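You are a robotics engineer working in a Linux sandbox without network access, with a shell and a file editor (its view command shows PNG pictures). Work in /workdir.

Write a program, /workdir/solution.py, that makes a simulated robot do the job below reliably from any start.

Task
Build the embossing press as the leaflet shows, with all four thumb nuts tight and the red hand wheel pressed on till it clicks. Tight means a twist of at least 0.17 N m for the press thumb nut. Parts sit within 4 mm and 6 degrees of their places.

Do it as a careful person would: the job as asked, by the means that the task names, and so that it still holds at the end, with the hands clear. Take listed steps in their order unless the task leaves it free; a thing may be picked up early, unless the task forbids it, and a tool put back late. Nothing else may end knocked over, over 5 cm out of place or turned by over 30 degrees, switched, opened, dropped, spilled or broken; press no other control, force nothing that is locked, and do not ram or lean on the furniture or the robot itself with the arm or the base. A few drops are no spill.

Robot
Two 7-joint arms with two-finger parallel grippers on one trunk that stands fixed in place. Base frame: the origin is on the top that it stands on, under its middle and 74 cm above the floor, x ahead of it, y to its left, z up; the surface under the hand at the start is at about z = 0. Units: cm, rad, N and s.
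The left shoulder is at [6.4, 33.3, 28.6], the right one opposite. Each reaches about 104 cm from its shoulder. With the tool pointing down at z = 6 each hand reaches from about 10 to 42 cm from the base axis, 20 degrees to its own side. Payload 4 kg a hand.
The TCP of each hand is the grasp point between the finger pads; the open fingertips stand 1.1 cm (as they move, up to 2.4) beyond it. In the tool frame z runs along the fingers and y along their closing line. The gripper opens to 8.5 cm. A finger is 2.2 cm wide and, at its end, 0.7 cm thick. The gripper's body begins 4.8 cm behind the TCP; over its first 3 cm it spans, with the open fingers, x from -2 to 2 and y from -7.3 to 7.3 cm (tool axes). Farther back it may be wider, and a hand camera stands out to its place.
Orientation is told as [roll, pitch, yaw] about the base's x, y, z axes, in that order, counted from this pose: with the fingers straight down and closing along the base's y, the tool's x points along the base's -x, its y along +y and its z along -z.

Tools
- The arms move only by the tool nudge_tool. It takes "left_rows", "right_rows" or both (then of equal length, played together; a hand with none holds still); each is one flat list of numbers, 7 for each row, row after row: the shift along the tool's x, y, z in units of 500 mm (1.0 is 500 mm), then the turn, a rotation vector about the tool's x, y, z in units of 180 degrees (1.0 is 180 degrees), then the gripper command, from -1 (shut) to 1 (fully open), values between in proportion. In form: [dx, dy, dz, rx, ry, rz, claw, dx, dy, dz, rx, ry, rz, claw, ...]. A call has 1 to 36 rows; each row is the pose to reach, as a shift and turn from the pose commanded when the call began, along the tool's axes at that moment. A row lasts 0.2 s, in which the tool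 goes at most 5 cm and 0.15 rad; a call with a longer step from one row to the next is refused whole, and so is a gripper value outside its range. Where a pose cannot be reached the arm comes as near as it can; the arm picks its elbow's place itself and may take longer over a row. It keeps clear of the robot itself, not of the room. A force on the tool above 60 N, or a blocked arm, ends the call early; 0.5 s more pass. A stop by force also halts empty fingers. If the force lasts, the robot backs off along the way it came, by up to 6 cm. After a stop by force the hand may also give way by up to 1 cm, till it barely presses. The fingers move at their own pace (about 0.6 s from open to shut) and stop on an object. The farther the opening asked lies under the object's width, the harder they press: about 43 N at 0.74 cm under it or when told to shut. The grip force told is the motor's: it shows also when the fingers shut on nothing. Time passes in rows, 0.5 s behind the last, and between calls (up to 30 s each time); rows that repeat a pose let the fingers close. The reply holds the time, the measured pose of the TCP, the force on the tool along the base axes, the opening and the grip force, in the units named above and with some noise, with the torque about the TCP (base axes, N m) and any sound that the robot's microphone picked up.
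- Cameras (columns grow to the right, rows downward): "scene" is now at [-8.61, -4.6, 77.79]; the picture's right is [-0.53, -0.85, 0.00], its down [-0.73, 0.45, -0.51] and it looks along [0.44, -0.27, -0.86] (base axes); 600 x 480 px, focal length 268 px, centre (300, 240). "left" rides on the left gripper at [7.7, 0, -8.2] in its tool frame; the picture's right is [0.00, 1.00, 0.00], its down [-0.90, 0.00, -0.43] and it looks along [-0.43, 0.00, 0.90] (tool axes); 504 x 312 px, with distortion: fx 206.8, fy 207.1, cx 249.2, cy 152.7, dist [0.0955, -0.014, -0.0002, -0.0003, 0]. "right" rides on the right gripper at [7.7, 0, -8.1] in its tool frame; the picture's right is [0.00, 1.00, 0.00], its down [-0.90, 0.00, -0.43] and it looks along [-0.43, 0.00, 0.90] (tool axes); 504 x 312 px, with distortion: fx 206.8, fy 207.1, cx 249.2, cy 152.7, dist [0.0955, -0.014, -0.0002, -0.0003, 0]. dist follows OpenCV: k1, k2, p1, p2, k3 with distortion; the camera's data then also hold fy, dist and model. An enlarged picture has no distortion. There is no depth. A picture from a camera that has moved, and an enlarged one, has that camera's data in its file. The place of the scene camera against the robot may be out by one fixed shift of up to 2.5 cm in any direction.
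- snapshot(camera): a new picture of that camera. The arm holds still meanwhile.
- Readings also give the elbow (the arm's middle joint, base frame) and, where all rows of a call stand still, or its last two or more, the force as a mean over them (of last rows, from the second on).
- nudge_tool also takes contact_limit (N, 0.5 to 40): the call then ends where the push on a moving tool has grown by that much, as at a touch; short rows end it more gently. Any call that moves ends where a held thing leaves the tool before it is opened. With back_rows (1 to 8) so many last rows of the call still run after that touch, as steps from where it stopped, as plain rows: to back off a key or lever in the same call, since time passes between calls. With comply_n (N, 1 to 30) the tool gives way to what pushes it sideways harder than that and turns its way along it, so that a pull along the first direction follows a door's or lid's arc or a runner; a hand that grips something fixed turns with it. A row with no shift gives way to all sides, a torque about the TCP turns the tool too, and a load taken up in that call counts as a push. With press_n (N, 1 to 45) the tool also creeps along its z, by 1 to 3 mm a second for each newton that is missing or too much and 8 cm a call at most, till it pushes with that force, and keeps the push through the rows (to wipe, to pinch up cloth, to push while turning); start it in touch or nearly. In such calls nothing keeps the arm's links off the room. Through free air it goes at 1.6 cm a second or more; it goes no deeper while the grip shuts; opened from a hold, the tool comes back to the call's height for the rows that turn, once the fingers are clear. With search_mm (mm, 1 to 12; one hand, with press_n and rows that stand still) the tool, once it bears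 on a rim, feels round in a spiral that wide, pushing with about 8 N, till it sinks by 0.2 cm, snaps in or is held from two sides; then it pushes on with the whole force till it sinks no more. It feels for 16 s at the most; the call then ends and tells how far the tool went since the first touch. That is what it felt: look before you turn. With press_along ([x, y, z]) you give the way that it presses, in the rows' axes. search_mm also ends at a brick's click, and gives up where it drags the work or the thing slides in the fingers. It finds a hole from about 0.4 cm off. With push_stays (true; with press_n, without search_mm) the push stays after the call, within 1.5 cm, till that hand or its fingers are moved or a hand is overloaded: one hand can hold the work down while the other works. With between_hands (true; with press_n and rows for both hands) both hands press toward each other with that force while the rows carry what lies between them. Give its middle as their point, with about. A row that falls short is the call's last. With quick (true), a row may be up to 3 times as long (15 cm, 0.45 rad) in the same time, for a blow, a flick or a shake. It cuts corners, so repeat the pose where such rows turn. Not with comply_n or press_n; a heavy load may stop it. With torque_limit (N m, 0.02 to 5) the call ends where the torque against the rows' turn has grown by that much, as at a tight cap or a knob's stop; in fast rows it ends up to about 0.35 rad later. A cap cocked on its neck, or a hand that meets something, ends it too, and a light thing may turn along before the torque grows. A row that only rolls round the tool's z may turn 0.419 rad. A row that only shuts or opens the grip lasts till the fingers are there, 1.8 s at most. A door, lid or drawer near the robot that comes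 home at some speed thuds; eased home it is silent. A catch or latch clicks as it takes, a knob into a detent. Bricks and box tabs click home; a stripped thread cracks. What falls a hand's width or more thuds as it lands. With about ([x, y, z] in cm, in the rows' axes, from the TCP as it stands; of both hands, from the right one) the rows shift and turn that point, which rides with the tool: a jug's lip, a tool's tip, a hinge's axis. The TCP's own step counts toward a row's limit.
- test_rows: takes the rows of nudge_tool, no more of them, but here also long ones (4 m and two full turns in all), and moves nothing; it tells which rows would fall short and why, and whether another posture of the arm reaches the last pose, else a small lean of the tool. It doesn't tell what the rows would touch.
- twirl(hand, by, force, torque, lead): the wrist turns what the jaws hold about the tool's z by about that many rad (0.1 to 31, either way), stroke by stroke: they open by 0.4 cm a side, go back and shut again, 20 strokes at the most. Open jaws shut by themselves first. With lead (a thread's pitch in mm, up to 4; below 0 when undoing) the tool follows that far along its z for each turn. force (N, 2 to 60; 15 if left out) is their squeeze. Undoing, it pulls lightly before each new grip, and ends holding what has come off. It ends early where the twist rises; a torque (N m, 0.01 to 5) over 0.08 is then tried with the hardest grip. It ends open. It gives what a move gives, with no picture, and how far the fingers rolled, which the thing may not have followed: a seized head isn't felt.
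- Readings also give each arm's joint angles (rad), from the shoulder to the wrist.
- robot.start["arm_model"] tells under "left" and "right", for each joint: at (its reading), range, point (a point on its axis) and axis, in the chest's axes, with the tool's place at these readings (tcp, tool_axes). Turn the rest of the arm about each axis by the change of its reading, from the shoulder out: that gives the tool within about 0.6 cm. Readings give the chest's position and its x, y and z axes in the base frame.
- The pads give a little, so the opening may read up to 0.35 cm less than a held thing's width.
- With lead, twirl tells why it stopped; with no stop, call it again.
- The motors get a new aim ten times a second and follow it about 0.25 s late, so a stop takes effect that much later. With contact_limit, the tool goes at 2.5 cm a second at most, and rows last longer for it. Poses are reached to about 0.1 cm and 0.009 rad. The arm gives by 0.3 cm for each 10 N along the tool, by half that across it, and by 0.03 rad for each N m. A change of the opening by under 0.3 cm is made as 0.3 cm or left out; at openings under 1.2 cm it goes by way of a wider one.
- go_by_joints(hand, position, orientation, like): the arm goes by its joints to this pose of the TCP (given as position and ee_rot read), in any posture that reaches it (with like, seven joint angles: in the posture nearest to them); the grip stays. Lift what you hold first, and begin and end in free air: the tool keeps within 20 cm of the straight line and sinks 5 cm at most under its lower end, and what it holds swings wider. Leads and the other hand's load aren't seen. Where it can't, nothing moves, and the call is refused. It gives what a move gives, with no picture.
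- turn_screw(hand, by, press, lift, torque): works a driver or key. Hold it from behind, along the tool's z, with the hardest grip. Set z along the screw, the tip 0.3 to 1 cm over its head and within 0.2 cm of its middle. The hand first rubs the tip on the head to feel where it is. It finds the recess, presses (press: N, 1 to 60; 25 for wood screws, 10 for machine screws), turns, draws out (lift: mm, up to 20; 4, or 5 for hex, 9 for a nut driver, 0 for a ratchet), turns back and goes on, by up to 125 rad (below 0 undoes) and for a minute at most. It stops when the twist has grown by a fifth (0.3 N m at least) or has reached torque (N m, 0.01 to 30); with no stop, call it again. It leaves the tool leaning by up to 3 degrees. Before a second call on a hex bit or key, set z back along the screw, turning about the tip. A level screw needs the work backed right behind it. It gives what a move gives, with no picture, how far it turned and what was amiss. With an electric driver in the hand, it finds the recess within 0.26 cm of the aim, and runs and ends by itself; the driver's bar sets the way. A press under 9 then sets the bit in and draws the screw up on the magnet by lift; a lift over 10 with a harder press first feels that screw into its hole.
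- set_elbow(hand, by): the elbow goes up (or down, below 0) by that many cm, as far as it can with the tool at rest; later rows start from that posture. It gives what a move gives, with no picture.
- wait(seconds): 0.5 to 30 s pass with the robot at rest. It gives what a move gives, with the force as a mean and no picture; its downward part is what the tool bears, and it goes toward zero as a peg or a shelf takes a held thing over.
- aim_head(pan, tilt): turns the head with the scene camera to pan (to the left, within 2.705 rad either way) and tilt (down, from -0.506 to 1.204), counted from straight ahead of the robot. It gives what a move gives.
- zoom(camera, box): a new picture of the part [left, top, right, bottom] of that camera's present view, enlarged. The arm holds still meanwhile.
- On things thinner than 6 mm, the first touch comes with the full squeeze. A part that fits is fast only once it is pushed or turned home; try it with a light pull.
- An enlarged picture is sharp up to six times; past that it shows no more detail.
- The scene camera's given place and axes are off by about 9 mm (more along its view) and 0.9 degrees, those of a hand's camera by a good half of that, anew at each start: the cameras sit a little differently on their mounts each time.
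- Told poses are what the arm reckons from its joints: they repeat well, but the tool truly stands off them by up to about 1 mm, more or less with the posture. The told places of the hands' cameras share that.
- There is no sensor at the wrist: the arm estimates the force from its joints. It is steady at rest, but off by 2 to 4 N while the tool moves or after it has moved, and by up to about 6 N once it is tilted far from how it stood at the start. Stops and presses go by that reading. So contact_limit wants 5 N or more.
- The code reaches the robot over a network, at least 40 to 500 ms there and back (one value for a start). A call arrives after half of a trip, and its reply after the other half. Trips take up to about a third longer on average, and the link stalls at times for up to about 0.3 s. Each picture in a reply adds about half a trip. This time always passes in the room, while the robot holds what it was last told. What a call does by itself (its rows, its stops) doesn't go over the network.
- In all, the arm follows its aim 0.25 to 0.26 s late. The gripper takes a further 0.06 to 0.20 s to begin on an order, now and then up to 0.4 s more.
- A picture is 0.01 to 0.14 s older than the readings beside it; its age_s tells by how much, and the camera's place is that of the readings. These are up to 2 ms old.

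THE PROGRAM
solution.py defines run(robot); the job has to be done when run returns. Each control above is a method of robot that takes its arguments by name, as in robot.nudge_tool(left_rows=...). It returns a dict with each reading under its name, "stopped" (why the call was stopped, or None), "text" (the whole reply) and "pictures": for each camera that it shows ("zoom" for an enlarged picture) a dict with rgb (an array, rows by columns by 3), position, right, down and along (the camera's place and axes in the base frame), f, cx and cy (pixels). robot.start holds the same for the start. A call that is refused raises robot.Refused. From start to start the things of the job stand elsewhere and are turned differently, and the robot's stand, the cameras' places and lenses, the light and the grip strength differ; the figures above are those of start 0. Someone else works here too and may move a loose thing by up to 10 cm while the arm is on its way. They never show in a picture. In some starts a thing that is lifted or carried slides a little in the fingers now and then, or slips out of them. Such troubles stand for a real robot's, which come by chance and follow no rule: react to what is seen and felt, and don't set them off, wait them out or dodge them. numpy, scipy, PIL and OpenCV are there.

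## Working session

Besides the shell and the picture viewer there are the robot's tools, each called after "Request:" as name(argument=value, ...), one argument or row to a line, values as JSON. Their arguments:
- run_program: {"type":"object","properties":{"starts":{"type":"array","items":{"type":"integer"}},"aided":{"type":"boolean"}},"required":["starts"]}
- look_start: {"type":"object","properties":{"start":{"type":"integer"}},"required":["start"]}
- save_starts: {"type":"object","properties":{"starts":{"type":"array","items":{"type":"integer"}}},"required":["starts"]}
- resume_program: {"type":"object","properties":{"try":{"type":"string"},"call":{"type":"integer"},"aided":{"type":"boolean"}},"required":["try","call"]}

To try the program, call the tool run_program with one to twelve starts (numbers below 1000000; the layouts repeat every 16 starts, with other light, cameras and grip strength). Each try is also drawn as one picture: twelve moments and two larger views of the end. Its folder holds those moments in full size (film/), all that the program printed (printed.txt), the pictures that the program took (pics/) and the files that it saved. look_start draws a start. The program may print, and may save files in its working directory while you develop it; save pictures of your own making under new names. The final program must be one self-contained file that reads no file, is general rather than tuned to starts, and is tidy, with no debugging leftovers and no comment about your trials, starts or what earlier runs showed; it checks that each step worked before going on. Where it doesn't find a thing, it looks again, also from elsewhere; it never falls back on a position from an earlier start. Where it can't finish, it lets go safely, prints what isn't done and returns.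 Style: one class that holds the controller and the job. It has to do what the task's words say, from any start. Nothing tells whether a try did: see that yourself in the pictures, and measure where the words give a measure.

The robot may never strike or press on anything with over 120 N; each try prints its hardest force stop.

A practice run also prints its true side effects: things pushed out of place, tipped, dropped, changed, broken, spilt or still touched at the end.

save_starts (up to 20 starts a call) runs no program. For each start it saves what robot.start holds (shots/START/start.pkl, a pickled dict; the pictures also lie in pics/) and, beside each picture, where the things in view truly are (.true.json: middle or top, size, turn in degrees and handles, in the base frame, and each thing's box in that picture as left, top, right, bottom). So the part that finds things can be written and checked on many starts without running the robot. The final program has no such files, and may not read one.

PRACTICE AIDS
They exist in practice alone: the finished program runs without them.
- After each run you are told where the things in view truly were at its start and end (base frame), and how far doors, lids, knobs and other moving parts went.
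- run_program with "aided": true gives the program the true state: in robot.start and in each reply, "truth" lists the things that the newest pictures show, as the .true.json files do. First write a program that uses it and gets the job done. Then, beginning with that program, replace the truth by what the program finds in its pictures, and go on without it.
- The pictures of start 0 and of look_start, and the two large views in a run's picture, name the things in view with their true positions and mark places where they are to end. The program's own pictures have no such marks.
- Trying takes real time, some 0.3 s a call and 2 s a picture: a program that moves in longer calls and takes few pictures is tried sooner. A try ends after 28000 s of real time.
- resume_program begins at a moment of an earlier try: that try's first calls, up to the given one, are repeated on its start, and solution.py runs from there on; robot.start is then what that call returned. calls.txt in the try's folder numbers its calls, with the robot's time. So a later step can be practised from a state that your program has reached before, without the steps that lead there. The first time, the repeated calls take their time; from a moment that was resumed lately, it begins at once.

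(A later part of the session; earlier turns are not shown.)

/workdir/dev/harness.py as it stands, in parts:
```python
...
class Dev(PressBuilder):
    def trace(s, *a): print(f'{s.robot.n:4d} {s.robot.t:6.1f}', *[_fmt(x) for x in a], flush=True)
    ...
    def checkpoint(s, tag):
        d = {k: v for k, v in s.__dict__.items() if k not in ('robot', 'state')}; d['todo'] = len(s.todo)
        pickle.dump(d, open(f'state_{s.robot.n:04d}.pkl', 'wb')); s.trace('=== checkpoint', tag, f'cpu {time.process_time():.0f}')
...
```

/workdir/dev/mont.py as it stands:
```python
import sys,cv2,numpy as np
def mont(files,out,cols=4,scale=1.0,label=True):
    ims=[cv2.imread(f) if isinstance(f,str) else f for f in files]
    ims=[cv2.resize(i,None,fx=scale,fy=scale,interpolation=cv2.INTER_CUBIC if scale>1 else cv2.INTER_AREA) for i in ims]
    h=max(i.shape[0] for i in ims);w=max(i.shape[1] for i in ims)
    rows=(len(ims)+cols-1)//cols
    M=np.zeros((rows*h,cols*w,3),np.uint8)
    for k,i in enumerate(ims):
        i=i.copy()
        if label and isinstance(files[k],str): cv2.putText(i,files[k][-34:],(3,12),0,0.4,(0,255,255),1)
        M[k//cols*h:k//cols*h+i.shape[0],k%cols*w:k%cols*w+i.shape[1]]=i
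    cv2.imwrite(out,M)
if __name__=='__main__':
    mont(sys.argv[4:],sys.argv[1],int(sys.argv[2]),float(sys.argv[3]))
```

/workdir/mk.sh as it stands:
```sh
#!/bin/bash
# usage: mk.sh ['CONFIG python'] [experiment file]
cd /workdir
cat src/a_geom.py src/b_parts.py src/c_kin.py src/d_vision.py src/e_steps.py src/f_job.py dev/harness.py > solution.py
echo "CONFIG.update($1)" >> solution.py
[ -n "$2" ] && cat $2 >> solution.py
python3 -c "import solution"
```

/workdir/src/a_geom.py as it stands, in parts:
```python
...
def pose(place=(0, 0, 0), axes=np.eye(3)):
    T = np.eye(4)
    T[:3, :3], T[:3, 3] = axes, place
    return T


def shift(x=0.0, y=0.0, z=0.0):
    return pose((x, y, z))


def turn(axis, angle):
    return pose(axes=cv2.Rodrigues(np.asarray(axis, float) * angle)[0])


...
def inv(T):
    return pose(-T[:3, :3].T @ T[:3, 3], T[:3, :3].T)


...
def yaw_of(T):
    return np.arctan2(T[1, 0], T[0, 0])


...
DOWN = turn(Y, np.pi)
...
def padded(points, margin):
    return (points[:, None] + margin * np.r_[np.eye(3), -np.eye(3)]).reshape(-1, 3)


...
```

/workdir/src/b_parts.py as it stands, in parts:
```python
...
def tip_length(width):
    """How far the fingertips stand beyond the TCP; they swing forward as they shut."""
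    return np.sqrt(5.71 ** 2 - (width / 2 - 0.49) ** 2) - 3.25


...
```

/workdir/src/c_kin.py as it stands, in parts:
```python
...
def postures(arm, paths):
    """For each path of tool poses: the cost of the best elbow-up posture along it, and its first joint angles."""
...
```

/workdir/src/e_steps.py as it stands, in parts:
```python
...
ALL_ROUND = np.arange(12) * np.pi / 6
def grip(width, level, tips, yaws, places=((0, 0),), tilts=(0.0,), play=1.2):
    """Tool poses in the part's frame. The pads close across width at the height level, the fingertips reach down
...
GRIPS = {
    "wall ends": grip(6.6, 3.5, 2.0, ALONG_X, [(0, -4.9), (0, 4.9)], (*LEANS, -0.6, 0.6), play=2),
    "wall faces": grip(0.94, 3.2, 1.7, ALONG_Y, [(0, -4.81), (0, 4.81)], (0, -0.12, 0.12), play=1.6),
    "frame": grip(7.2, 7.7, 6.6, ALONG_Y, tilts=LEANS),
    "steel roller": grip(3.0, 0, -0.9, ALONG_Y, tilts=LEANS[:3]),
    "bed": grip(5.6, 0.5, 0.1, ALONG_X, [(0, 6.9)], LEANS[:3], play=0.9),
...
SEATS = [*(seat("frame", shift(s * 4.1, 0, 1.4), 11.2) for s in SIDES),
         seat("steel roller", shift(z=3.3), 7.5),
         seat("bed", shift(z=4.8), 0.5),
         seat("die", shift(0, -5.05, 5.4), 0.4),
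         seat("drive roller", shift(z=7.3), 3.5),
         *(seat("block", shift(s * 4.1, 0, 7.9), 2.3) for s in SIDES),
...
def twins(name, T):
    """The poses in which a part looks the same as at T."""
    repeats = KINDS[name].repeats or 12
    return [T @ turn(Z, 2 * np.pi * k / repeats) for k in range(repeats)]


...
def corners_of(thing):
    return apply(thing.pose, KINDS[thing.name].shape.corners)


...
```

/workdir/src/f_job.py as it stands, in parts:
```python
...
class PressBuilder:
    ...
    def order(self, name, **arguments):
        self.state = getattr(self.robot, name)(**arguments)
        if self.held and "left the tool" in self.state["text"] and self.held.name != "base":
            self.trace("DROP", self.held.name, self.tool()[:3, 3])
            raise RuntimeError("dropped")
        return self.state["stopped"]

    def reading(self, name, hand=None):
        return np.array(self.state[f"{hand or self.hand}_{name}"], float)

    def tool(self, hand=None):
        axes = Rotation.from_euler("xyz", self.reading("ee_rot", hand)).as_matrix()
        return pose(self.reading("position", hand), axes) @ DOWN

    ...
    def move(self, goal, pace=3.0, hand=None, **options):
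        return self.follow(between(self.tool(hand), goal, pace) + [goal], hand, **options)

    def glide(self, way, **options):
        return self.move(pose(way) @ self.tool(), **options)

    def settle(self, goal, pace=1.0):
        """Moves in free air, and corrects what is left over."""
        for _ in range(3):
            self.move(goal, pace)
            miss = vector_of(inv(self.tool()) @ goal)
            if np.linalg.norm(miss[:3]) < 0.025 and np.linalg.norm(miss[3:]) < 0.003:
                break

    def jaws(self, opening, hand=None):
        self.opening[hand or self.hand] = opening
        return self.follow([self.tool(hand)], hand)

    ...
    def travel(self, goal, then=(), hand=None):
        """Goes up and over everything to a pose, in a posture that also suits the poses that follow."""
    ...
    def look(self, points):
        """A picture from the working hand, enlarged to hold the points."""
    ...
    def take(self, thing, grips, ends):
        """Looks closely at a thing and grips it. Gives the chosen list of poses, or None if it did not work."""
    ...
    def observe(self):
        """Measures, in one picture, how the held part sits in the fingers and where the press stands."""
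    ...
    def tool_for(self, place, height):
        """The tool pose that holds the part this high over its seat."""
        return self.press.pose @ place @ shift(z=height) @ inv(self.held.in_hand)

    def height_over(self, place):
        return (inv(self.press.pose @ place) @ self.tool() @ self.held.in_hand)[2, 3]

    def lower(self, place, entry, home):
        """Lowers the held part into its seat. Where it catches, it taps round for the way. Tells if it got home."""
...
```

```bash
cd /workdir && ls runs && ls start0/pics && cat dev/x1.py && ls runs/012_start1 | head -80 && tail -40 runs/012_start1/printed.txt | cut -c1-260
```

```text
002_start1
003_start1
004_start1
005_start1
006_start1
007_start10
007_start13
007_start15
007_start19
007_start37
007_start4
008_start1
008_start10
008_start4
009_start4
010_start4
011_start1
011_start10
011_start4
012_start1
013_start1
014_start1
000_left.json
000_left.png
000_right.json
000_right.png
000_scene.json
000_scene.png
def experiment(b):
    print(b.arm.axes[6]@b.arm.tool[:3,2])
    place=SEATS[9].pose
    print([ (t['name'],{k:v for k,v in t.items() if k not in('name','box','size')}) for t in b.state.get('truth',[]) if 'nut' in t['name']])
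    b.jaws(3.6)
    sgn=np.sign(b.arm.axes[6]@b.arm.tool[:3,2])
    def roll(a,lead=0,**k):
        n=int(np.ceil(abs(a)/0.4)); T=b.tool()
        return b.follow([T@turn(Z,a*i/n)@shift(z=lead*a*i/n/2/np.pi) for i in range(1,n+1)],**k)
    roll((0-b.reading('joint angles')[6])*sgn)
    b.trace('q',b.reading('joint angles'))
    b.order("twirl", hand=b.hand, by=8, force=15, torque=0.25, lead=1.0)
    b.trace('twirl',b.height_over(place),b.reading('joint angles'))
    for i in range(7):
        roll((-2.6*sgn-b.reading('joint angles')[6])*sgn)
        b.jaws(0); t=b.reading('ft_torque')
        st=roll(5.2,0.1,torque_limit=0.1)
        b.trace('stroke',st,b.height_over(place),b.reading('joint angles'),b.reading('ft_torque')-t,b.reading('wrist_force'))
        b.jaws(3.4)
        if st: break
    roll((-1.0*sgn-b.reading('joint angles')[6])*sgn)
    for tq in (0.25,0.25,0.2):
        b.order("twirl", hand=b.hand, by=8, force=15, torque=tq, lead=1.0)
        b.trace('twirl',b.height_over(place),b.reading('joint angles'))
    b.move(shift(z=6)@b.tool()); b.look(apply(b.press.pose,padded(np.array([[-4.1,-2.6,11.7]]),2))); b.order('wait',seconds=0.5)
    print([ (t['name'],{k:v for k,v in t.items() if k not in('name','box','size')}) for t in b.state.get('truth',[]) if 'nut' in t['name']])
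calls.txt
film
film.png
fit_0165.jpg
fit_0178.jpg
fit_0182.jpg
fit_0193.jpg
fit_0206.jpg
fit_0210.jpg
fit_0229.jpg
fit_0242.jpg
fit_0246.jpg
fit_0258.jpg
fit_0271.jpg
fit_0275.jpg
fit_0288.jpg
fit_0301.jpg
fit_0304.jpg
fit_0317.jpg
fit_0330.jpg
fit_0341.jpg
fit_0354.jpg
fit_0366.jpg
fit_0379.jpg
fit_0391.jpg
fit_0404.jpg
fit_0416.jpg
fit_0429.jpg
fit_0441.jpg
fit_0454.jpg
fit_0458.jpg
pics
printed.txt
solution.py
state_0161.pkl
state_0189.pkl
state_0225.pkl
state_0254.pkl
state_0284.pkl
state_0313.pkl
state_0338.pkl
state_0363.pkl
state_0388.pkl
state_0413.pkl
state_0438.pkl
state_0539.pkl
view_0165.pkl
view_0178.pkl
view_0182.pkl
view_0193.pkl
view_0206.pkl
view_0210.pkl
view_0229.pkl
view_0242.pkl
view_0246.pkl
view_0258.pkl
view_0271.pkl
view_0275.pkl
view_0288.pkl
view_0301.pkl
view_0304.pkl
view_0317.pkl
view_0330.pkl
view_0341.pkl
view_0354.pkl
view_0366.pkl
view_0379.pkl
view_0391.pkl
view_0404.pkl
view_0416.pkl
view_0429.pkl
view_0441.pkl
view_0454.pkl
view_0458.pkl
   # 483 nudge_tool | row 7: CONTACT
 483 1351.7 lower row 7: CONTACT 1.061 [0.035 0.061]
   # 486 nudge_tool | row 5: CONTACT
 486 1355.2 lower row 5: CONTACT 0.911 [0.07 0.  ]
   # 489 nudge_tool | row 5: CONTACT
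 489 1358.8 lower row 5: CONTACT 0.873 [-0.07  0.  ]
   # 492 nudge_tool | row 5: CONTACT
 492 1362.3 lower row 5: CONTACT 0.785 [0.035 0.061]
   # 495 nudge_tool | row 6: CONTACT
 495 1366.0 lower row 6: CONTACT 0.777 [-0.035 -0.061]
   # 498 nudge_tool | row 6: CONTACT
 498 1369.9 lower row 6: CONTACT 0.672 [-0.035  0.061]
   # 501 nudge_tool | row 6: CONTACT
 501 1373.6 lower row 6: CONTACT 0.568 [0.07 0.  ]
   # 504 nudge_tool | row 6: CONTACT
 504 1377.2 lower row 6: CONTACT 0.453 [-0.07  0.  ]
   # 507 nudge_tool | row 6: CONTACT
 507 1380.9 lower row 6: CONTACT 0.477 [0.035 0.061]
   # 510 nudge_tool | row 6: CONTACT
 510 1384.5 lower row 6: CONTACT 0.374 [-0.035 -0.061]
   # 513 nudge_tool | row 6: CONTACT
 513 1388.2 lower row 6: CONTACT 0.356 [-0.035  0.061]
   # 516 nudge_tool | row 6: CONTACT
 516 1391.8 lower row 6: CONTACT 0.339 [0.07 0.  ]
   # 519 nudge_tool | row 5: CONTACT
 519 1395.4 lower row 5: CONTACT 0.355 [-0.07  0.  ]
   # 522 nudge_tool | row 5: CONTACT
 522 1399.0 lower row 5: CONTACT 0.373 [0.035 0.061]
   # 525 nudge_tool | row 5: CONTACT
 525 1402.5 lower row 5: CONTACT 0.351 [-0.035 -0.061]
   # 528 nudge_tool | row 5: CONTACT
 528 1406.0 lower row 5: CONTACT 0.355 [-0.035  0.061]
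   # 531 nudge_tool | row 6: CONTACT
 531 1409.7 lower row 6: CONTACT 0.228 [ 0.035 -0.061]
   # 534 nudge_tool | row 6: CONTACT
 534 1413.3 lower row 6: CONTACT 0.171 [0.15 0.  ]
   # 537 nudge_tool | row 6: CONTACT
 537 1417.0 lower row 6: CONTACT 0.119 [0.121 0.088]
   # 539 nudge_tool | stops so far: 1 / row 3: the arm was blocked (hand on something outside)
 539 1419.7 === checkpoint end cpu 21
```

View /workdir/start0/pics/000_scene.png

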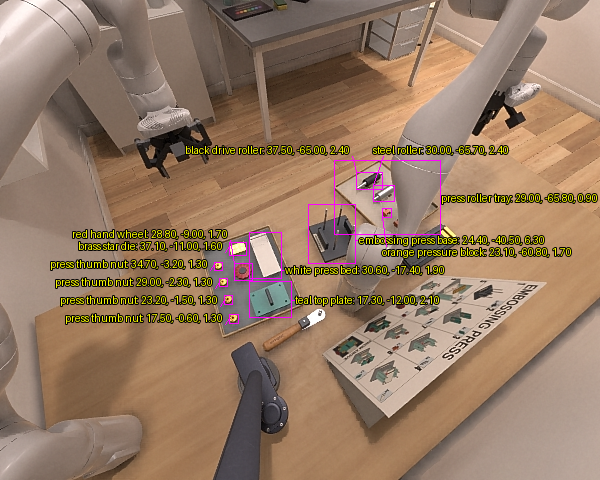

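View /workdir/dev/leaf.png

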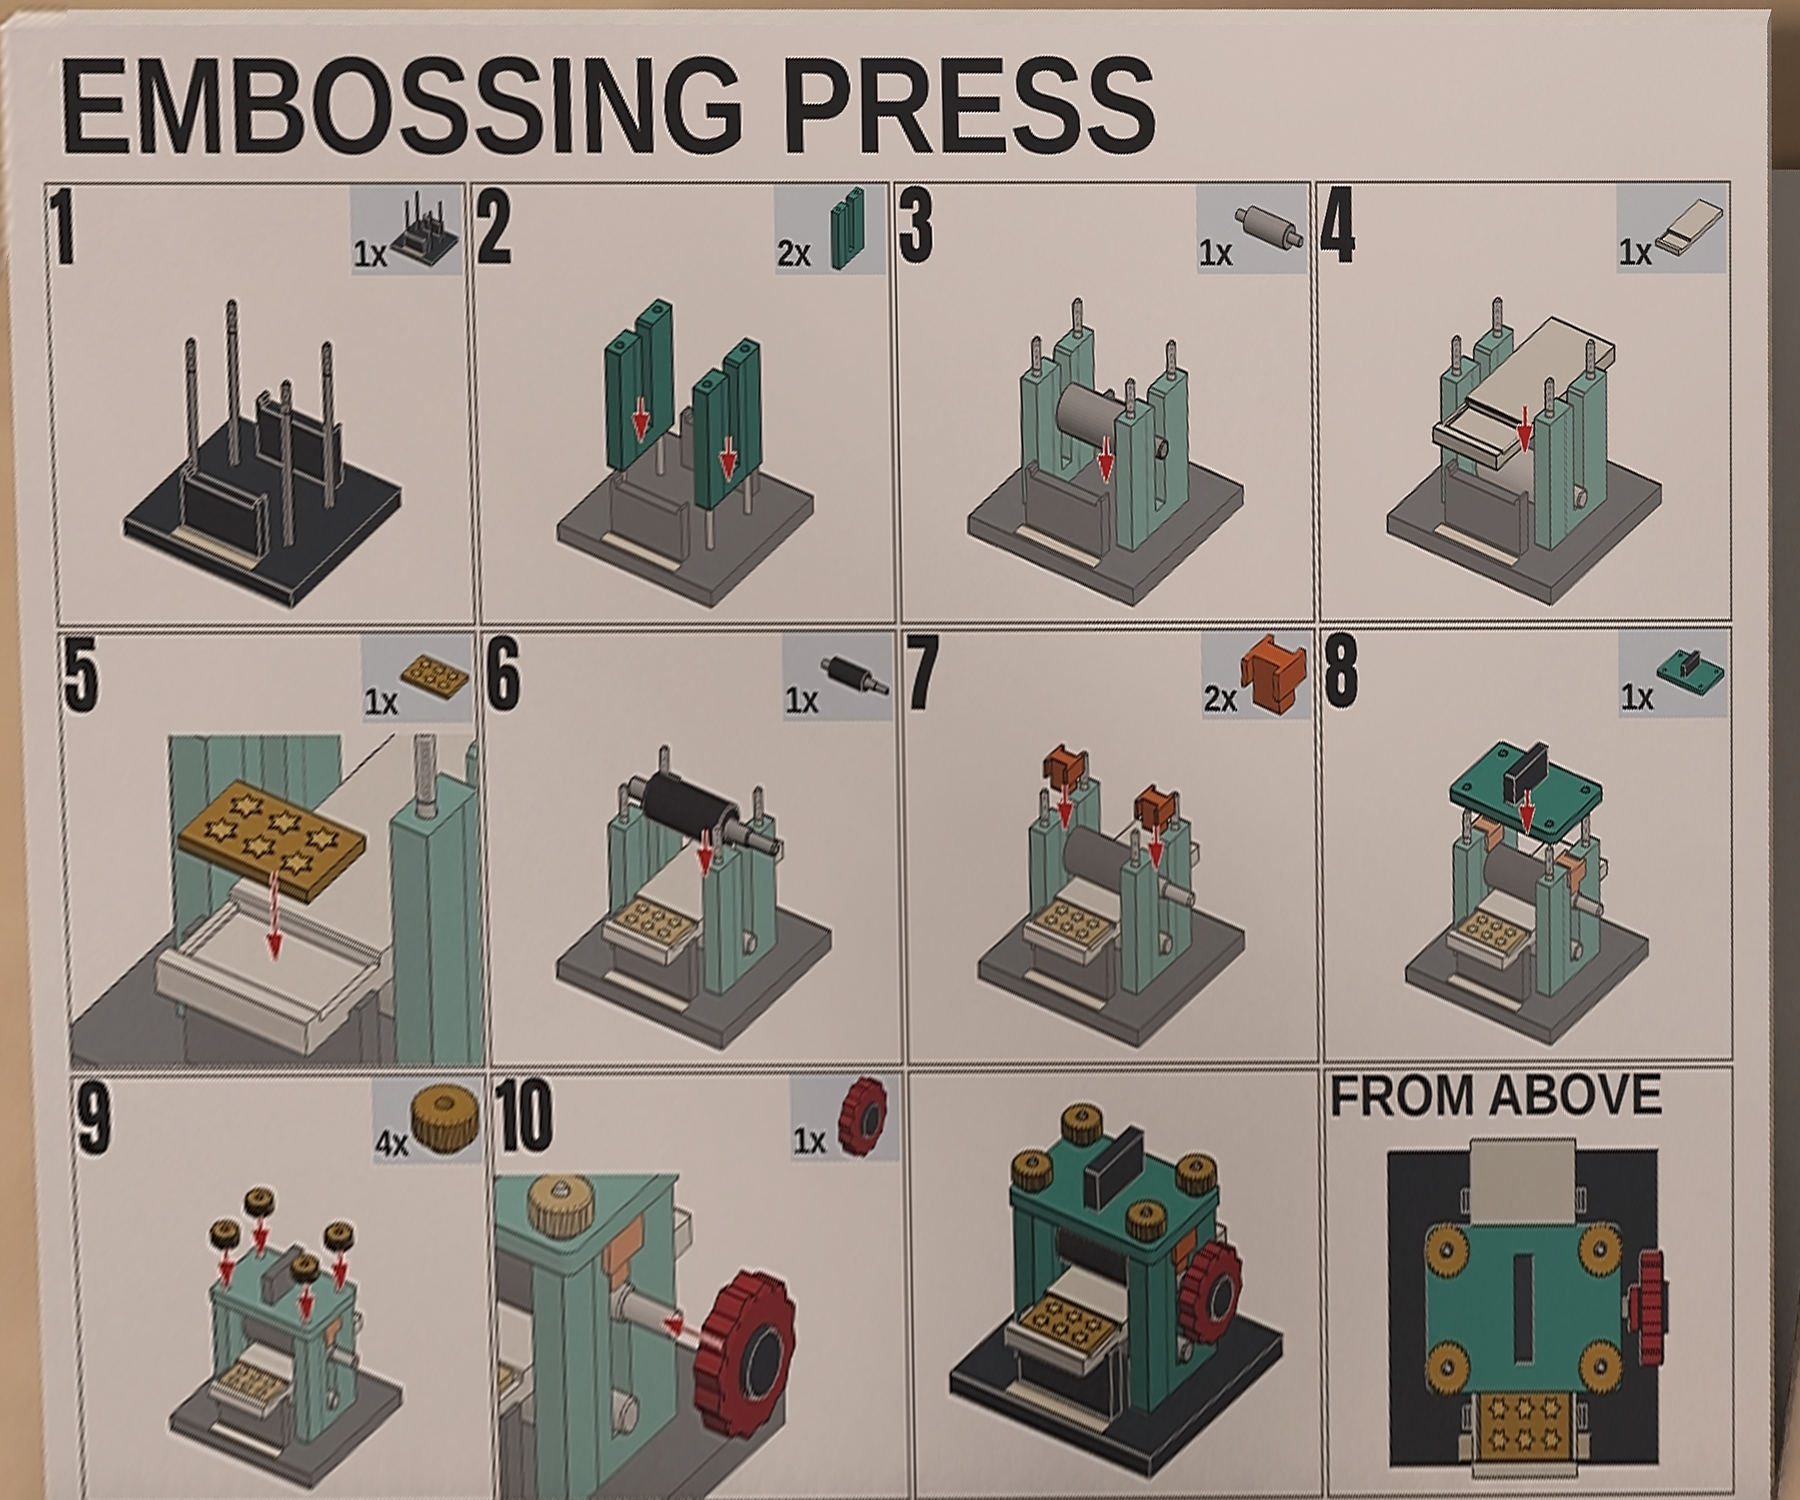

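```bash
cd /workdir && cat > dev/x2.py <<'EOF'
def tr(b, key):
    return [(t['name'], {k: v for k, v in t.items() if k not in ('name', 'box', 'size')}) for t in b.state.get('truth', []) if any(k in t['name'] for k in key)]
def experiment(b):
    target = SEATS[-1]; name = 'wheel'
    GRIPS['wheel'] = grip(5.15, 1.25, 0.12, ALL_ROUND, tilts=(np.pi / 4,))
    thing = next(t for t in b.things if t.name == 'wheel')
    top = 3.5
    b.trace('press', b.press.pose[:3, 3], yaw_of(b.press.pose), thing.pose[:3, 3])
    def best():
        out = []
        for G in GRIPS['wheel'].poses:
            T = min(twins(name, b.press.pose @ target.pose), key=lambda T: (T @ G)[2, 2])
            out.append((G, T))
        return out
    def plan(thing, grips, ends, back):
        c = best()
        pc, _ = postures(b.arm, [[thing.pose @ G @ shift(z=-back), thing.pose @ G, shift(z=4) @ thing.pose @ G] for G, T in c])
        ec, _ = postures(b.arm, [[T @ shift(z=top) @ G, T @ G] for G, T in c])
        b.trace('costs', pc, ec)
        G, T = c[int(np.argmin(pc + ec))]
        return G, [T @ shift(z=top), T]
    b.plan = plan
    path = b.take(thing, GRIPS[name], lambda: None)
    place = inv(b.press.pose) @ path[-1]
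    b.move(shift(z=3) @ b.tool(), pace=1)
    b.travel(b.tool_for(place, top), [b.tool_for(place, 0)])
    b.observe()
    b.settle(b.tool_for(place, 2.3))
    b.observe()
    b.settle(b.tool_for(place, 2.1))
    ax = (b.press.pose @ place)[:3, 2]
    P = b.press.pose[:3, :3].T
    f0 = b.reading('wrist_force')
    for i in range(40):
        st = b.glide(-0.1 * ax)
        f = P @ (b.reading('wrist_force') - f0)
        b.trace('push', st, (inv(b.press.pose @ place) @ b.tool() @ b.held.in_hand)[:3, 3], f)
        if f[0] > 17 or 'click' in b.state['text'] or b.height_over(place) < -0.4: break
    b.observe()
    b.trace('height', b.height_over(place)); b.order('wait', seconds=0.5); print(tr(b, ('wheel', 'base', 'drive')))
    b.checkpoint('pushed')
    b.held = None
    b.jaws(6.5); b.glide(5 * ax)
    b.look(padded(corners_of(b.press), 1)); b.order('wait', seconds=0.5); print(tr(b, ('wheel', 'base', 'drive')))
EOF
./mk.sh "keep=True,resume='/workdir/runs/012_start1/state_0438.pkl',textlen=600" dev/x2.py
```

```text
(no output)
```

Request:
resume_program(
  try="012_start1",
  call=438,
  aided=true,
)

```text
start 1: the program crashed; ended at 1365 s after 54 calls; force stops 0; side effects: ep wheel is still touched; picture: runs/015_start1/film.png
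truly, at the start (base frame, cm): embossing press base middle [24.5, -36.4, 6.3], turned 22.0 degrees; teal side frame middle [21.6, -72.8, 5.0], turned 91.0 degrees; orange pressure block middle [18.9, -59.8, 1.7], turned 91.0 degrees; teal side frame middle [21.5, -67.3, 5.0], turned 91.0 degrees; orange pressure block middle [24.4, -59.7, 1.7], turned 91.0 degrees; steel roller middle [31.0, -65.1, 2.4], turned 107.0 degrees; black drive roller middle [38.5, -64.9, 2.4], turned -99.0 degrees; white press bed middle [28.9, -16.5, 1.9], turned 89.0 degrees; brass star die middle [34.5, -9.3, 1.6], turned 89.0 degrees; teal top plate middle [14.9, -13.0, 2.1], turned 89.0 degrees; press thumb nut middle [13.6, -1.7, 1.3], turned 89.0 degrees; press thumb nut middle [19.4, -1.8, 1.3], turned 89.0 degrees; press thumb nut middle [25.2, -1.9, 1.3], turned 89.0 degrees; press thumb nut middle [31.0, -1.9, 1.3], turned 89.0 degrees; red hand wheel middle [26.0, -8.5, 1.7], turned 89.0 degrees; press bed tray middle [24.5, -9.7, 0.8], turned 89.0 degrees
truly, at the end (base frame, cm): embossing press base middle [35.4, -39.4, 6.3], turned -102.0 degrees; teal side frame middle [34.6, -43.4, 5.8], turned 78.0 degrees; orange pressure block middle [34.6, -43.4, 9.0], turned 78.0 degrees; teal side frame middle [36.3, -35.3, 5.8], turned 78.0 degrees; steel roller middle [35.5, -39.3, 3.3], turned 168.0 degrees; white press bed middle [35.5, -39.4, 5.3], turned -102.0 degrees; brass star die middle [30.5, -38.3, 5.5], turned 78.0 degrees; teal top plate middle [35.4, -39.4, 11.7], turned 78.0 degrees; press thumb nut middle [38.8, -35.9, 11.8], turned 29.0 degrees; press thumb nut middle [32.0, -42.9, 11.8], turned 66.0 degrees; press thumb nut middle [37.1, -44.0, 11.7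], turned -171.0 degrees; press thumb nut middle [33.7, -34.9, 11.8], turned -163.0 degrees; red hand wheel middle [34.1, -45.9, 7.3], turned 168.0 degrees; press roller tray middle [30.0, -65.1, 0.9], turned 91.0 degrees; iron type holder middle [6.0, -64.0, 1.1], turned 90.0 degrees; press bed tray middle [24.5, -9.7, 0.8], turned 89.0 degrees
  0.026 0.342] [0.287 1.081 0.8  ]
 480 1353.2 push None [0.054 0.001 0.299] [2.799 0.784 0.6  ]
 481 1354.2 push None [0.06  0.001 0.301] [3.231 0.669 0.5  ]
 482 1355.2 push None [ 0.046 -0.017  0.29 ] [5.328 0.9   0.4  ]
 483 1356.1 push None [ 0.041 -0.034  0.289] [ 6.747 -0.032  0.4  ]
 484 1357.1 push None [ 0.049 -0.036  0.281] [ 8.925 -0.193  0.4  ]
 485 1358.1 push None [ 0.045 -0.028  0.285] [9.603 0.968 0.2  ]
 486 1359.0 push None [ 0.055 -0.038  0.283] [11.12   0.057  0.4  ]
 487 1360.0 push None [ 0.053 -0.046  0.272] [13.082 -0.047  0.5  ]
 488 1361.0 push None [ 0.047 -0.061  0.271] [14.561 -1.272  0.6  ]
 489 1362.0 push None [ 0.057 -0.064  0.261] [15.162 -0.229  0.7  ]
 490 1362.9 push None [ 0.051 -0.07   0.254] [17.005 -0.255  1.   ]
 491 1362.9 observe 0.709 [ 0.004 -0.     0.009 -0.     0.009 -0.   ] 0.863 [-0.029  0.033  0.029 -0.    -0.    -0.007]
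 491 1362.9 height 0.279
[('embossing press base', {'centre': [35.4, -39.4, 6.3], 'yaw': -102.0, 'tilt': 0, 'foot_top_z': [0.0, 12.6]}), ('black drive roller', {'centre': [35.2, -40.3, 7.3], 'yaw': 168.0, 'tilt': 90, 'foot_top_z': [5.6, 8.9]}), ('red hand wheel', {'centre': [34.1, -45.9, 7.3], 'yaw': 168.0, 'tilt': 90, 'foot_top_z': [4.6, 9.9]})]
Traceback (most recent call last):
  File "solution.py", line 1255, in run
    try: (globals().get('experiment') or Dev.build)(b)
         ~~~~~~~~~~~~~~~~~~~~~~~~~~~~~~~~~~~~~~~~~~^^^
  File "solution.py", line 1299, in experiment
    b.checkpoint('pushed')
    ~~~~~~~~~~~~^^^^^^^^^^
  File "solution.py", line 1247, in checkpoint
    pickle.dump(d, open(f'state_{s.robot.n:04d}.pkl', 'wb')); s.trace('=== checkpoint', tag, f'cpu {time.process_time():.0f}')
    ~~~~~~~~~~~^^^^^^^^^^^^^^^^^^^^^^^^^^^^^^^^^^^^^^^^^^^^^
AttributeError: Can't get local object 'experiment.<locals>.plan'
Traceback (most recent call last):
  File "solution.py", line 1257, in run
    finally: _flush(); b.checkpoint('end')
                       ~~~~~~~~~~~~^^^^^^^
  File "solution.py", line 1247, in checkpoint
    pickle.dump(d, open(f'state_{s.robot.n:04d}.pkl', 'wb')); s.trace('=== checkpoint', tag, f'cpu {time.process_time():.0f}')
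    ~~~~~~~~~~~^^^^^^^^^^^^^^^^^^^^^^^^^^^^^^^^^^^^^^^^^^^^^
AttributeError: Can't get local object 'experiment.<locals>.plan'
```

```bash
cd /workdir && cut -c1-250 runs/015_start1/printed.txt | head -60; ls runs/015_start1; python3 dev/mont.py dev/m.png 2 0.75 runs/015_start1/fit_*.jpg
```

```text
 438    0.0 press [ 35.322 -39.39   -0.047] -1.778 [26.015 -8.461  0.6  ]
 438    0.0 costs [0.24  0.492 0.817 0.251 0.24  0.24    inf   inf   inf   inf 0.262 0.24 ] [0. 0. 0. 0. 0. 0. 0. 0. 0. 0. 0. 0.]
 441 1300.9 recheck wheel 0.553 [-0.051 -0.063 -0.     0.    -0.    -0.   ]
 449 1311.9 grip None 5.18 [ 0.017  0.014  0.015 -0.002  0.006 -0.008]
 454 1327.3 observe 0.684 [ 0.066  0.025 -0.172  0.     0.012  0.   ] 0.899 [-0.086  0.034  0.044 -0.    -0.    -0.001]
 458 1331.2 observe 0.715 [ 0.082  0.009 -0.109  0.    -0.     0.   ] 0.889 [ 0.025 -0.014 -0.002 -0.     0.     0.003]
 462 1335.6 push None [ 0.01  -0.054  1.959] [ 0.257 -0.253  0.   ]
 463 1336.6 push None [0.01  0.021 1.924] [1.489 0.206 0.4  ]
 464 1337.6 push None [0.026 0.015 1.864] [2.627 0.136 0.6  ]
 465 1338.5 push None [ 0.02  -0.032  1.657] [-0.273 -0.159  0.1  ]
 466 1339.5 push None [0.05  0.004 1.532] [0.135 0.334 0.   ]
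 467 1340.5 push None [0.04  0.002 1.542] [-0.081  0.392  0.2  ]
 468 1341.4 push None [0.04  0.045 1.387] [0.196 0.041 0.2  ]
 469 1342.4 push None [ 0.05  -0.043  1.318] [ 0.314 -0.037  0.4  ]
 470 1343.4 push None [ 0.03  -0.001  1.163] [ 0.216 -0.057  0.3  ]
 471 1344.3 push None [ 0.03  -0.001  1.163] [-0.078 -0.118  0.5  ]
 472 1345.3 push None [ 0.04  -0.004  1.03 ] [0.311 0.473 0.7  ]
 473 1346.3 push None [0.06  0.036 0.885] [0.27  0.669 0.9  ]
 474 1347.3 push None [ 0.05  -0.012  0.824] [0.273 0.159 0.9  ]
 475 1348.2 push None [ 0.07  -0.001  0.693] [-0.179  0.371  0.9  ]
 476 1349.3 push None [ 0.04  -0.011  0.589] [-0.22   0.567  1.1  ]
 477 1350.3 push None [0.04  0.018 0.503] [0.094 0.53  0.7  ]
 478 1351.3 push None [ 0.05  -0.053  0.428] [0.588 0.122 1.2  ]
 479 1352.2 push None [0.06  0.026 0.342] [0.287 1.081 0.8  ]
 480 1353.2 push None [0.054 0.001 0.299] [2.799 0.784 0.6  ]
 481 1354.2 push None [0.06  0.001 0.301] [3.231 0.669 0.5  ]
 482 1355.2 push None [ 0.046 -0.017  0.29 ] [5.328 0.9   0.4  ]
 483 1356.1 push None [ 0.041 -0.034  0.289] [ 6.747 -0.032  0.4  ]
 484 1357.1 push None [ 0.049 -0.036  0.281] [ 8.925 -0.193  0.4  ]
 485 1358.1 push None [ 0.045 -0.028  0.285] [9.603 0.968 0.2  ]
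 486 1359.0 push None [ 0.055 -0.038  0.283] [11.12   0.057  0.4  ]
 487 1360.0 push None [ 0.053 -0.046  0.272] [13.082 -0.047  0.5  ]
 488 1361.0 push None [ 0.047 -0.061  0.271] [14.561 -1.272  0.6  ]
 489 1362.0 push None [ 0.057 -0.064  0.261] [15.162 -0.229  0.7  ]
 490 1362.9 push None [ 0.051 -0.07   0.254] [17.005 -0.255  1.   ]
 491 1362.9 observe 0.709 [ 0.004 -0.     0.009 -0.     0.009 -0.   ] 0.863 [-0.029  0.033  0.029 -0.    -0.    -0.007]
 491 1362.9 height 0.279
[('embossing press base', {'centre': [35.4, -39.4, 6.3], 'yaw': -102.0, 'tilt': 0, 'foot_top_z': [0.0, 12.6]}), ('black drive roller', {'centre': [35.2, -40.3, 7.3], 'yaw': 168.0, 'tilt': 90, 'foot_top_z': [5.6, 8.9]}), ('red hand wheel', {'centre': 
Traceback (most recent call last):
  File "solution.py", line 1255, in run
    try: (globals().get('experiment') or Dev.build)(b)
         ~~~~~~~~~~~~~~~~~~~~~~~~~~~~~~~~~~~~~~~~~~^^^
  File "solution.py", line 1299, in experiment
    b.checkpoint('pushed')
    ~~~~~~~~~~~~^^^^^^^^^^
  File "solution.py", line 1247, in checkpoint
    pickle.dump(d, open(f'state_{s.robot.n:04d}.pkl', 'wb')); s.trace('=== checkpoint', tag, f'cpu {time.process_time():.0f}')
    ~~~~~~~~~~~^^^^^^^^^^^^^^^^^^^^^^^^^^^^^^^^^^^^^^^^^^^^^
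AttributeError: Can't get local object 'experiment.<locals>.plan'
Traceback (most recent call last):
  File "solution.py", line 1257, in run
    finally: _flush(); b.checkpoint('end')
                       ~~~~~~~~~~~~^^^^^^^
  File "solution.py", line 1247, in checkpoint
    pickle.dump(d, open(f'state_{s.robot.n:04d}.pkl', 'wb')); s.trace('=== checkpoint', tag, f'cpu {time.process_time():.0f}')
    ~~~~~~~~~~~^^^^^^^^^^^^^^^^^^^^^^^^^^^^^^^^^^^^^^^^^^^^^
calls.txt
film
film.png
fit_0441.jpg
fit_0454.jpg
fit_0458.jpg
fit_0491.jpg
pics
printed.txt
solution.py
state_0492.pkl
view_0441.pkl
view_0454.pkl
view_0458.pkl
view_0491.pkl
```

View /workdir/dev/m.png

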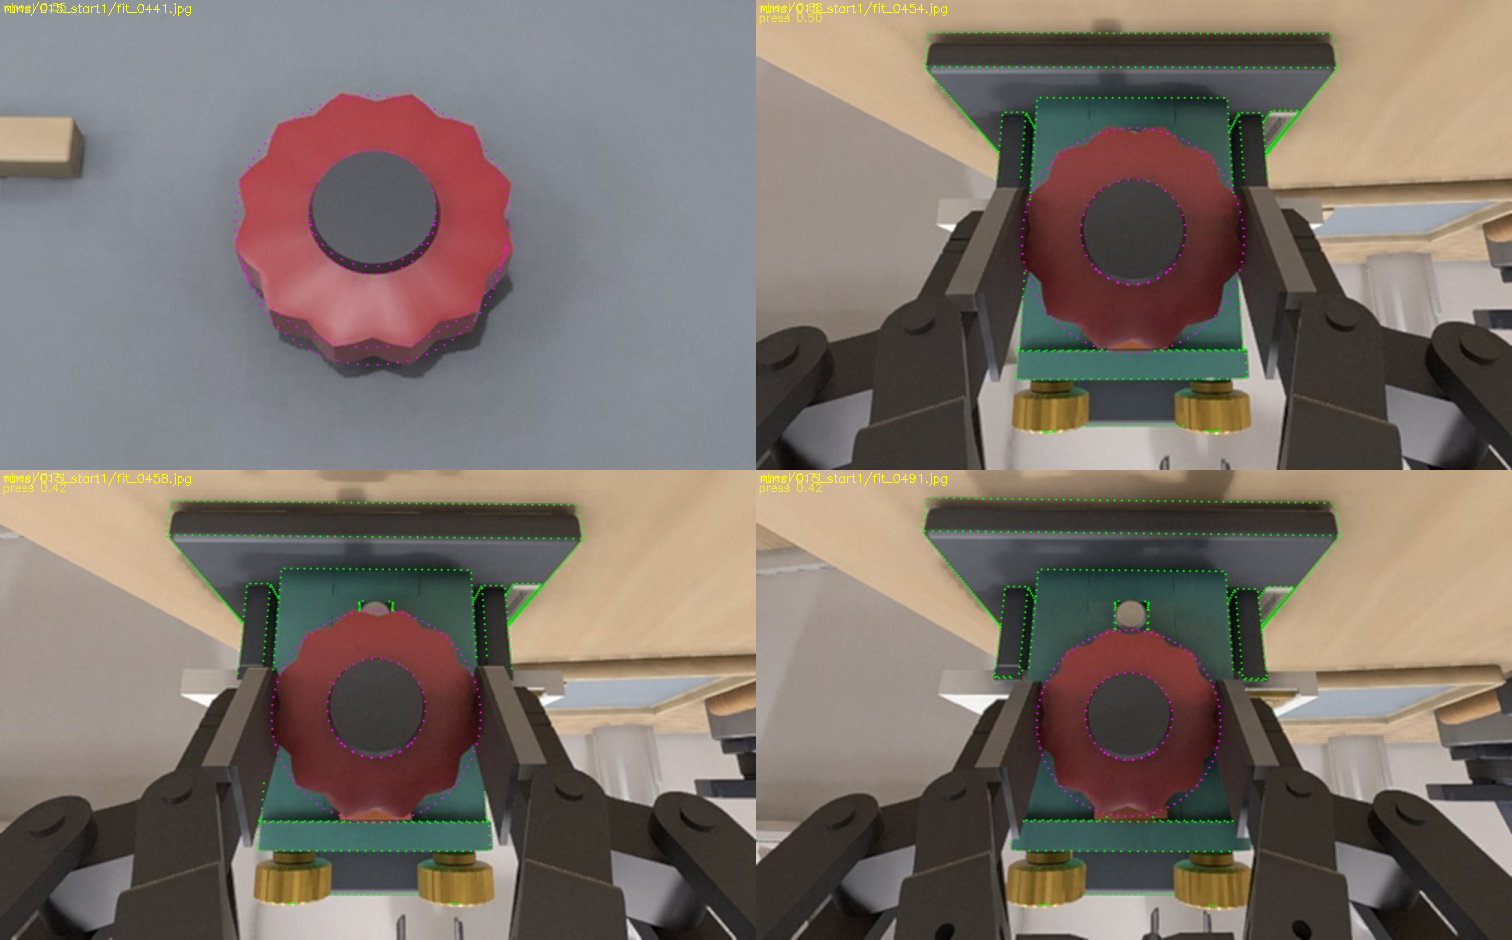

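```bash
cd /workdir && python3 - <<'EOF'
s=open('dev/x2.py').read()
a=s.index("    ax = (b.press.pose")
s=s[:a]+'''    del b.plan
    ax = (b.press.pose @ place)[:3, 2]
    P = b.press.pose[:3, :3].T
    b.trace('lower', b.lower(place, 1.8, 0.45))
    b.checkpoint('on shaft')
    # brace
    R = (turn(Z, np.pi) @ turn(Y, np.pi / 4) @ DOWN)[:3, :3]
    B = b.press.pose @ pose(np.array([-4.8, 0, 7.6]) - R @ (1.1, 0, tip_length(4.5)), R)
    b.trace('brace', R[:, 0], R[:, 2], B[:3, 3])
    b.opening[b.helper] = 4.5
    b.travel(pose(-3 * ax) @ B, [B], hand=b.helper)
    b.move(pose(-0.6 * ax) @ B, 1, hand=b.helper)
    st = b.move(pose(0.6 * ax) @ B, 0.1, hand=b.helper, contact_limit=6)
    b.trace('braced', st, P @ (b.tool(b.helper) - B)[:3, 3], P @ b.reading('wrist_force', b.helper), b.reading('joint angles', b.helper))
    f0 = b.reading('wrist_force')
    for i in range(40):
        st = b.glide(-0.1 * ax)
        f = P @ (b.reading('wrist_force') - f0)
        b.trace('push', st, (inv(b.press.pose @ place) @ b.tool() @ b.held.in_hand)[:3, 3], f, P @ b.reading('wrist_force', b.helper))
        if f[0] > 40 or 'click' in b.state['text'] or b.height_over(place) < -0.8: break
    b.observe()
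    b.trace('height', b.height_over(place)); b.order('wait', seconds=0.5); print(tr(b, ('wheel', 'base', 'drive')))
    b.checkpoint('pushed')
    b.held = None
    b.jaws(6.5); b.glide(5 * ax)
    b.move(pose(-4 * ax) @ B, 1, hand=b.helper)
    b.look(padded(corners_of(b.press), 1)); b.order('wait', seconds=0.5); print(tr(b, ('wheel', 'base', 'drive')))
'''
open('dev/x2.py','w').write(s)
EOF
./mk.sh "keep=True,resume='/workdir/runs/012_start1/state_0438.pkl',textlen=600" dev/x2.py
```

```text
(no output)
```

Request:
resume_program(
  try="012_start1",
  call=438,
  aided=true,
)

```text
start 1: the program ran to its end; ended at 1383 s after 63 calls; force stops 0; side effects: none; picture: runs/016_start1/film.png
truly, at the start (base frame, cm): embossing press base middle [24.5, -36.4, 6.3], turned 22.0 degrees; teal side frame middle [21.6, -72.8, 5.0], turned 91.0 degrees; orange pressure block middle [18.9, -59.8, 1.7], turned 91.0 degrees; teal side frame middle [21.5, -67.3, 5.0], turned 91.0 degrees; orange pressure block middle [24.4, -59.7, 1.7], turned 91.0 degrees; steel roller middle [31.0, -65.1, 2.4], turned 107.0 degrees; black drive roller middle [38.5, -64.9, 2.4], turned -99.0 degrees; white press bed middle [28.9, -16.5, 1.9], turned 89.0 degrees; brass star die middle [34.5, -9.3, 1.6], turned 89.0 degrees; teal top plate middle [14.9, -13.0, 2.1], turned 89.0 degrees; press thumb nut middle [13.6, -1.7, 1.3], turned 89.0 degrees; press thumb nut middle [19.4, -1.8, 1.3], turned 89.0 degrees; press thumb nut middle [25.2, -1.9, 1.3], turned 89.0 degrees; press thumb nut middle [31.0, -1.9, 1.3], turned 89.0 degrees; red hand wheel middle [26.0, -8.5, 1.7], turned 89.0 degrees; press bed tray middle [24.5, -9.7, 0.8], turned 89.0 degrees
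truly, at the end (base frame, cm): embossing press base middle [35.4, -39.2, 6.3], turned -102.0 degrees; teal side frame middle [34.5, -43.2, 5.8], turned 77.0 degrees; orange pressure block middle [34.4, -43.2, 9.0], turned 77.0 degrees; teal side frame middle [36.3, -35.3, 5.8], turned 78.0 degrees; steel roller middle [35.4, -39.2, 3.3], turned 167.0 degrees; white press bed middle [35.4, -39.3, 5.3], turned -102.0 degrees; brass star die middle [30.4, -38.2, 5.5], turned 78.0 degrees; teal top plate middle [35.4, -39.2, 11.7], turned 78.0 degrees; press thumb nut middle [38.8, -35.8, 11.8], turned 29.0 degrees; press thumb nut middle [32.0, -42.7, 11.8], turned 66.0 degrees; press thumb nut middle [37.1, -43.8, 11.7], turned -172.0 degrees; press thumb nut middle [33.7, -34.6, 11.8], turned -164.0 degrees; red hand wheel middle [33.9, -45.7, 7.3], turned 167.0 degrees; press roller tray middle [30.0, -65.1, 0.9], turned 91.0 degrees; press bed tray middle [24.5, -9.7, 0.8], turned 89.0 degrees; iron type holder middle [6.0, -64.0, 1.1], turned 90.0 degrees
] [11.369 -1.055  0.5  ] [-3.704 -1.811 -0.7  ]
 478 1359.8 push None [-0.011 -0.117  0.191] [13.115 -1.093  0.8  ] [-3.606 -1.79  -0.8  ]
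 479 1360.8 push None [-0.011 -0.122  0.189] [14.524 -2.428  1.1  ] [-3.725 -1.713 -0.7  ]
 480 1361.8 push None [-0.015 -0.125  0.181] [15.001 -1.305  1.2  ] [-3.704 -1.811 -0.8  ]
 481 1362.7 push None [-0.017 -0.137  0.17 ] [16.368 -2.445  1.3  ] [-3.704 -1.811 -0.7  ]
   # 482 nudge_tool | heard: snap
 482 1363.7 push None [ 0.018 -0.115  0.043] [16.884 -2.948  2.   ] [-3.704 -1.811 -0.9  ]
 483 1364.7 push None [ 0.014 -0.115  0.045] [18.589 -2.79   1.8  ] [-3.802 -1.832 -0.8  ]
 484 1365.7 push None [ 0.014 -0.124  0.012] [19.446 -3.936  1.8  ] [-3.802 -1.832 -0.8  ]
 485 1366.6 push None [-0.001 -0.126 -0.047] [19.623 -2.365  1.4  ] [-3.9   -1.853 -0.8  ]
 486 1367.6 push None [-0.011 -0.089 -0.121] [20.328 -2.317  1.4  ] [-3.92  -1.755 -0.8  ]
 487 1368.6 push None [-0.016 -0.108 -0.321] [19.908 -3.225  0.6  ] [-3.823 -1.734 -0.8  ]
 488 1369.5 push None [-0.021 -0.116 -0.382] [20.859 -2.409  0.8  ] [-3.92  -1.755 -0.8  ]
 489 1370.5 push None [-0.021 -0.111 -0.401] [21.488 -2.479  1.1  ] [-3.92  -1.755 -0.8  ]
 490 1371.5 push None [-0.051 -0.137 -0.519] [21.284 -3.443  1.   ] [-3.823 -1.734 -0.8  ]
 491 1372.5 push None [-0.061 -0.137 -0.57 ] [21.292 -2.521  1.1  ] [-4.018 -1.776 -0.8  ]
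 492 1373.5 push None [-0.061 -0.134 -0.631] [22.541 -3.584  1.3  ] [-3.92  -1.755 -0.8  ]
 493 1374.4 push None [-0.053 -0.142 -0.642] [23.288 -3.732 -0.9  ] [-4.018 -1.776 -0.8  ]
 494 1375.4 push None [-0.053 -0.147 -0.858] [22.659 -3.661 -0.9  ] [-4.919 -1.865 -0.5  ]
 495 1375.4 observe 0.632 [ 0.194 -0.003 -0.03  -0.    -0.004 -0.   ] 0.860 [-0.184  0.022 -0.011 -0.     0.001 -0.001]
 495 1375.4 height -0.514
[('embossing press base', {'centre': [35.4, -39.3, 6.3], 'yaw': -102.0, 'tilt': 0, 'foot_top_z': [0.0, 12.6]}), ('black drive roller', {'centre': [35.3, -40.2, 7.3], 'yaw': 169.0, 'tilt': 90, 'foot_top_z': [5.6, 8.9]}), ('red hand wheel', {'centre': [34.2, -45.7, 7.3], 'yaw': 168.0, 'tilt': 90, 'foot_top_z': [4.7, 9.9]})]
 496 1377.1 === checkpoint pushed cpu 4
[('embossing press base', {'centre': [35.4, -39.2, 6.3], 'yaw': -102.0, 'tilt': 0, 'foot_top_z': [0.0, 12.6]}), ('black drive roller', {'centre': [35.2, -40.2, 7.3], 'yaw': 167.0, 'tilt': 90, 'foot_top_z': [5.7, 8.9]}), ('red hand wheel', {'centre': [33.9, -45.7, 7.3], 'yaw': 167.0, 'tilt': 90, 'foot_top_z': [4.7, 9.9]})]
 501 1383.4 === checkpoint end cpu 4
```

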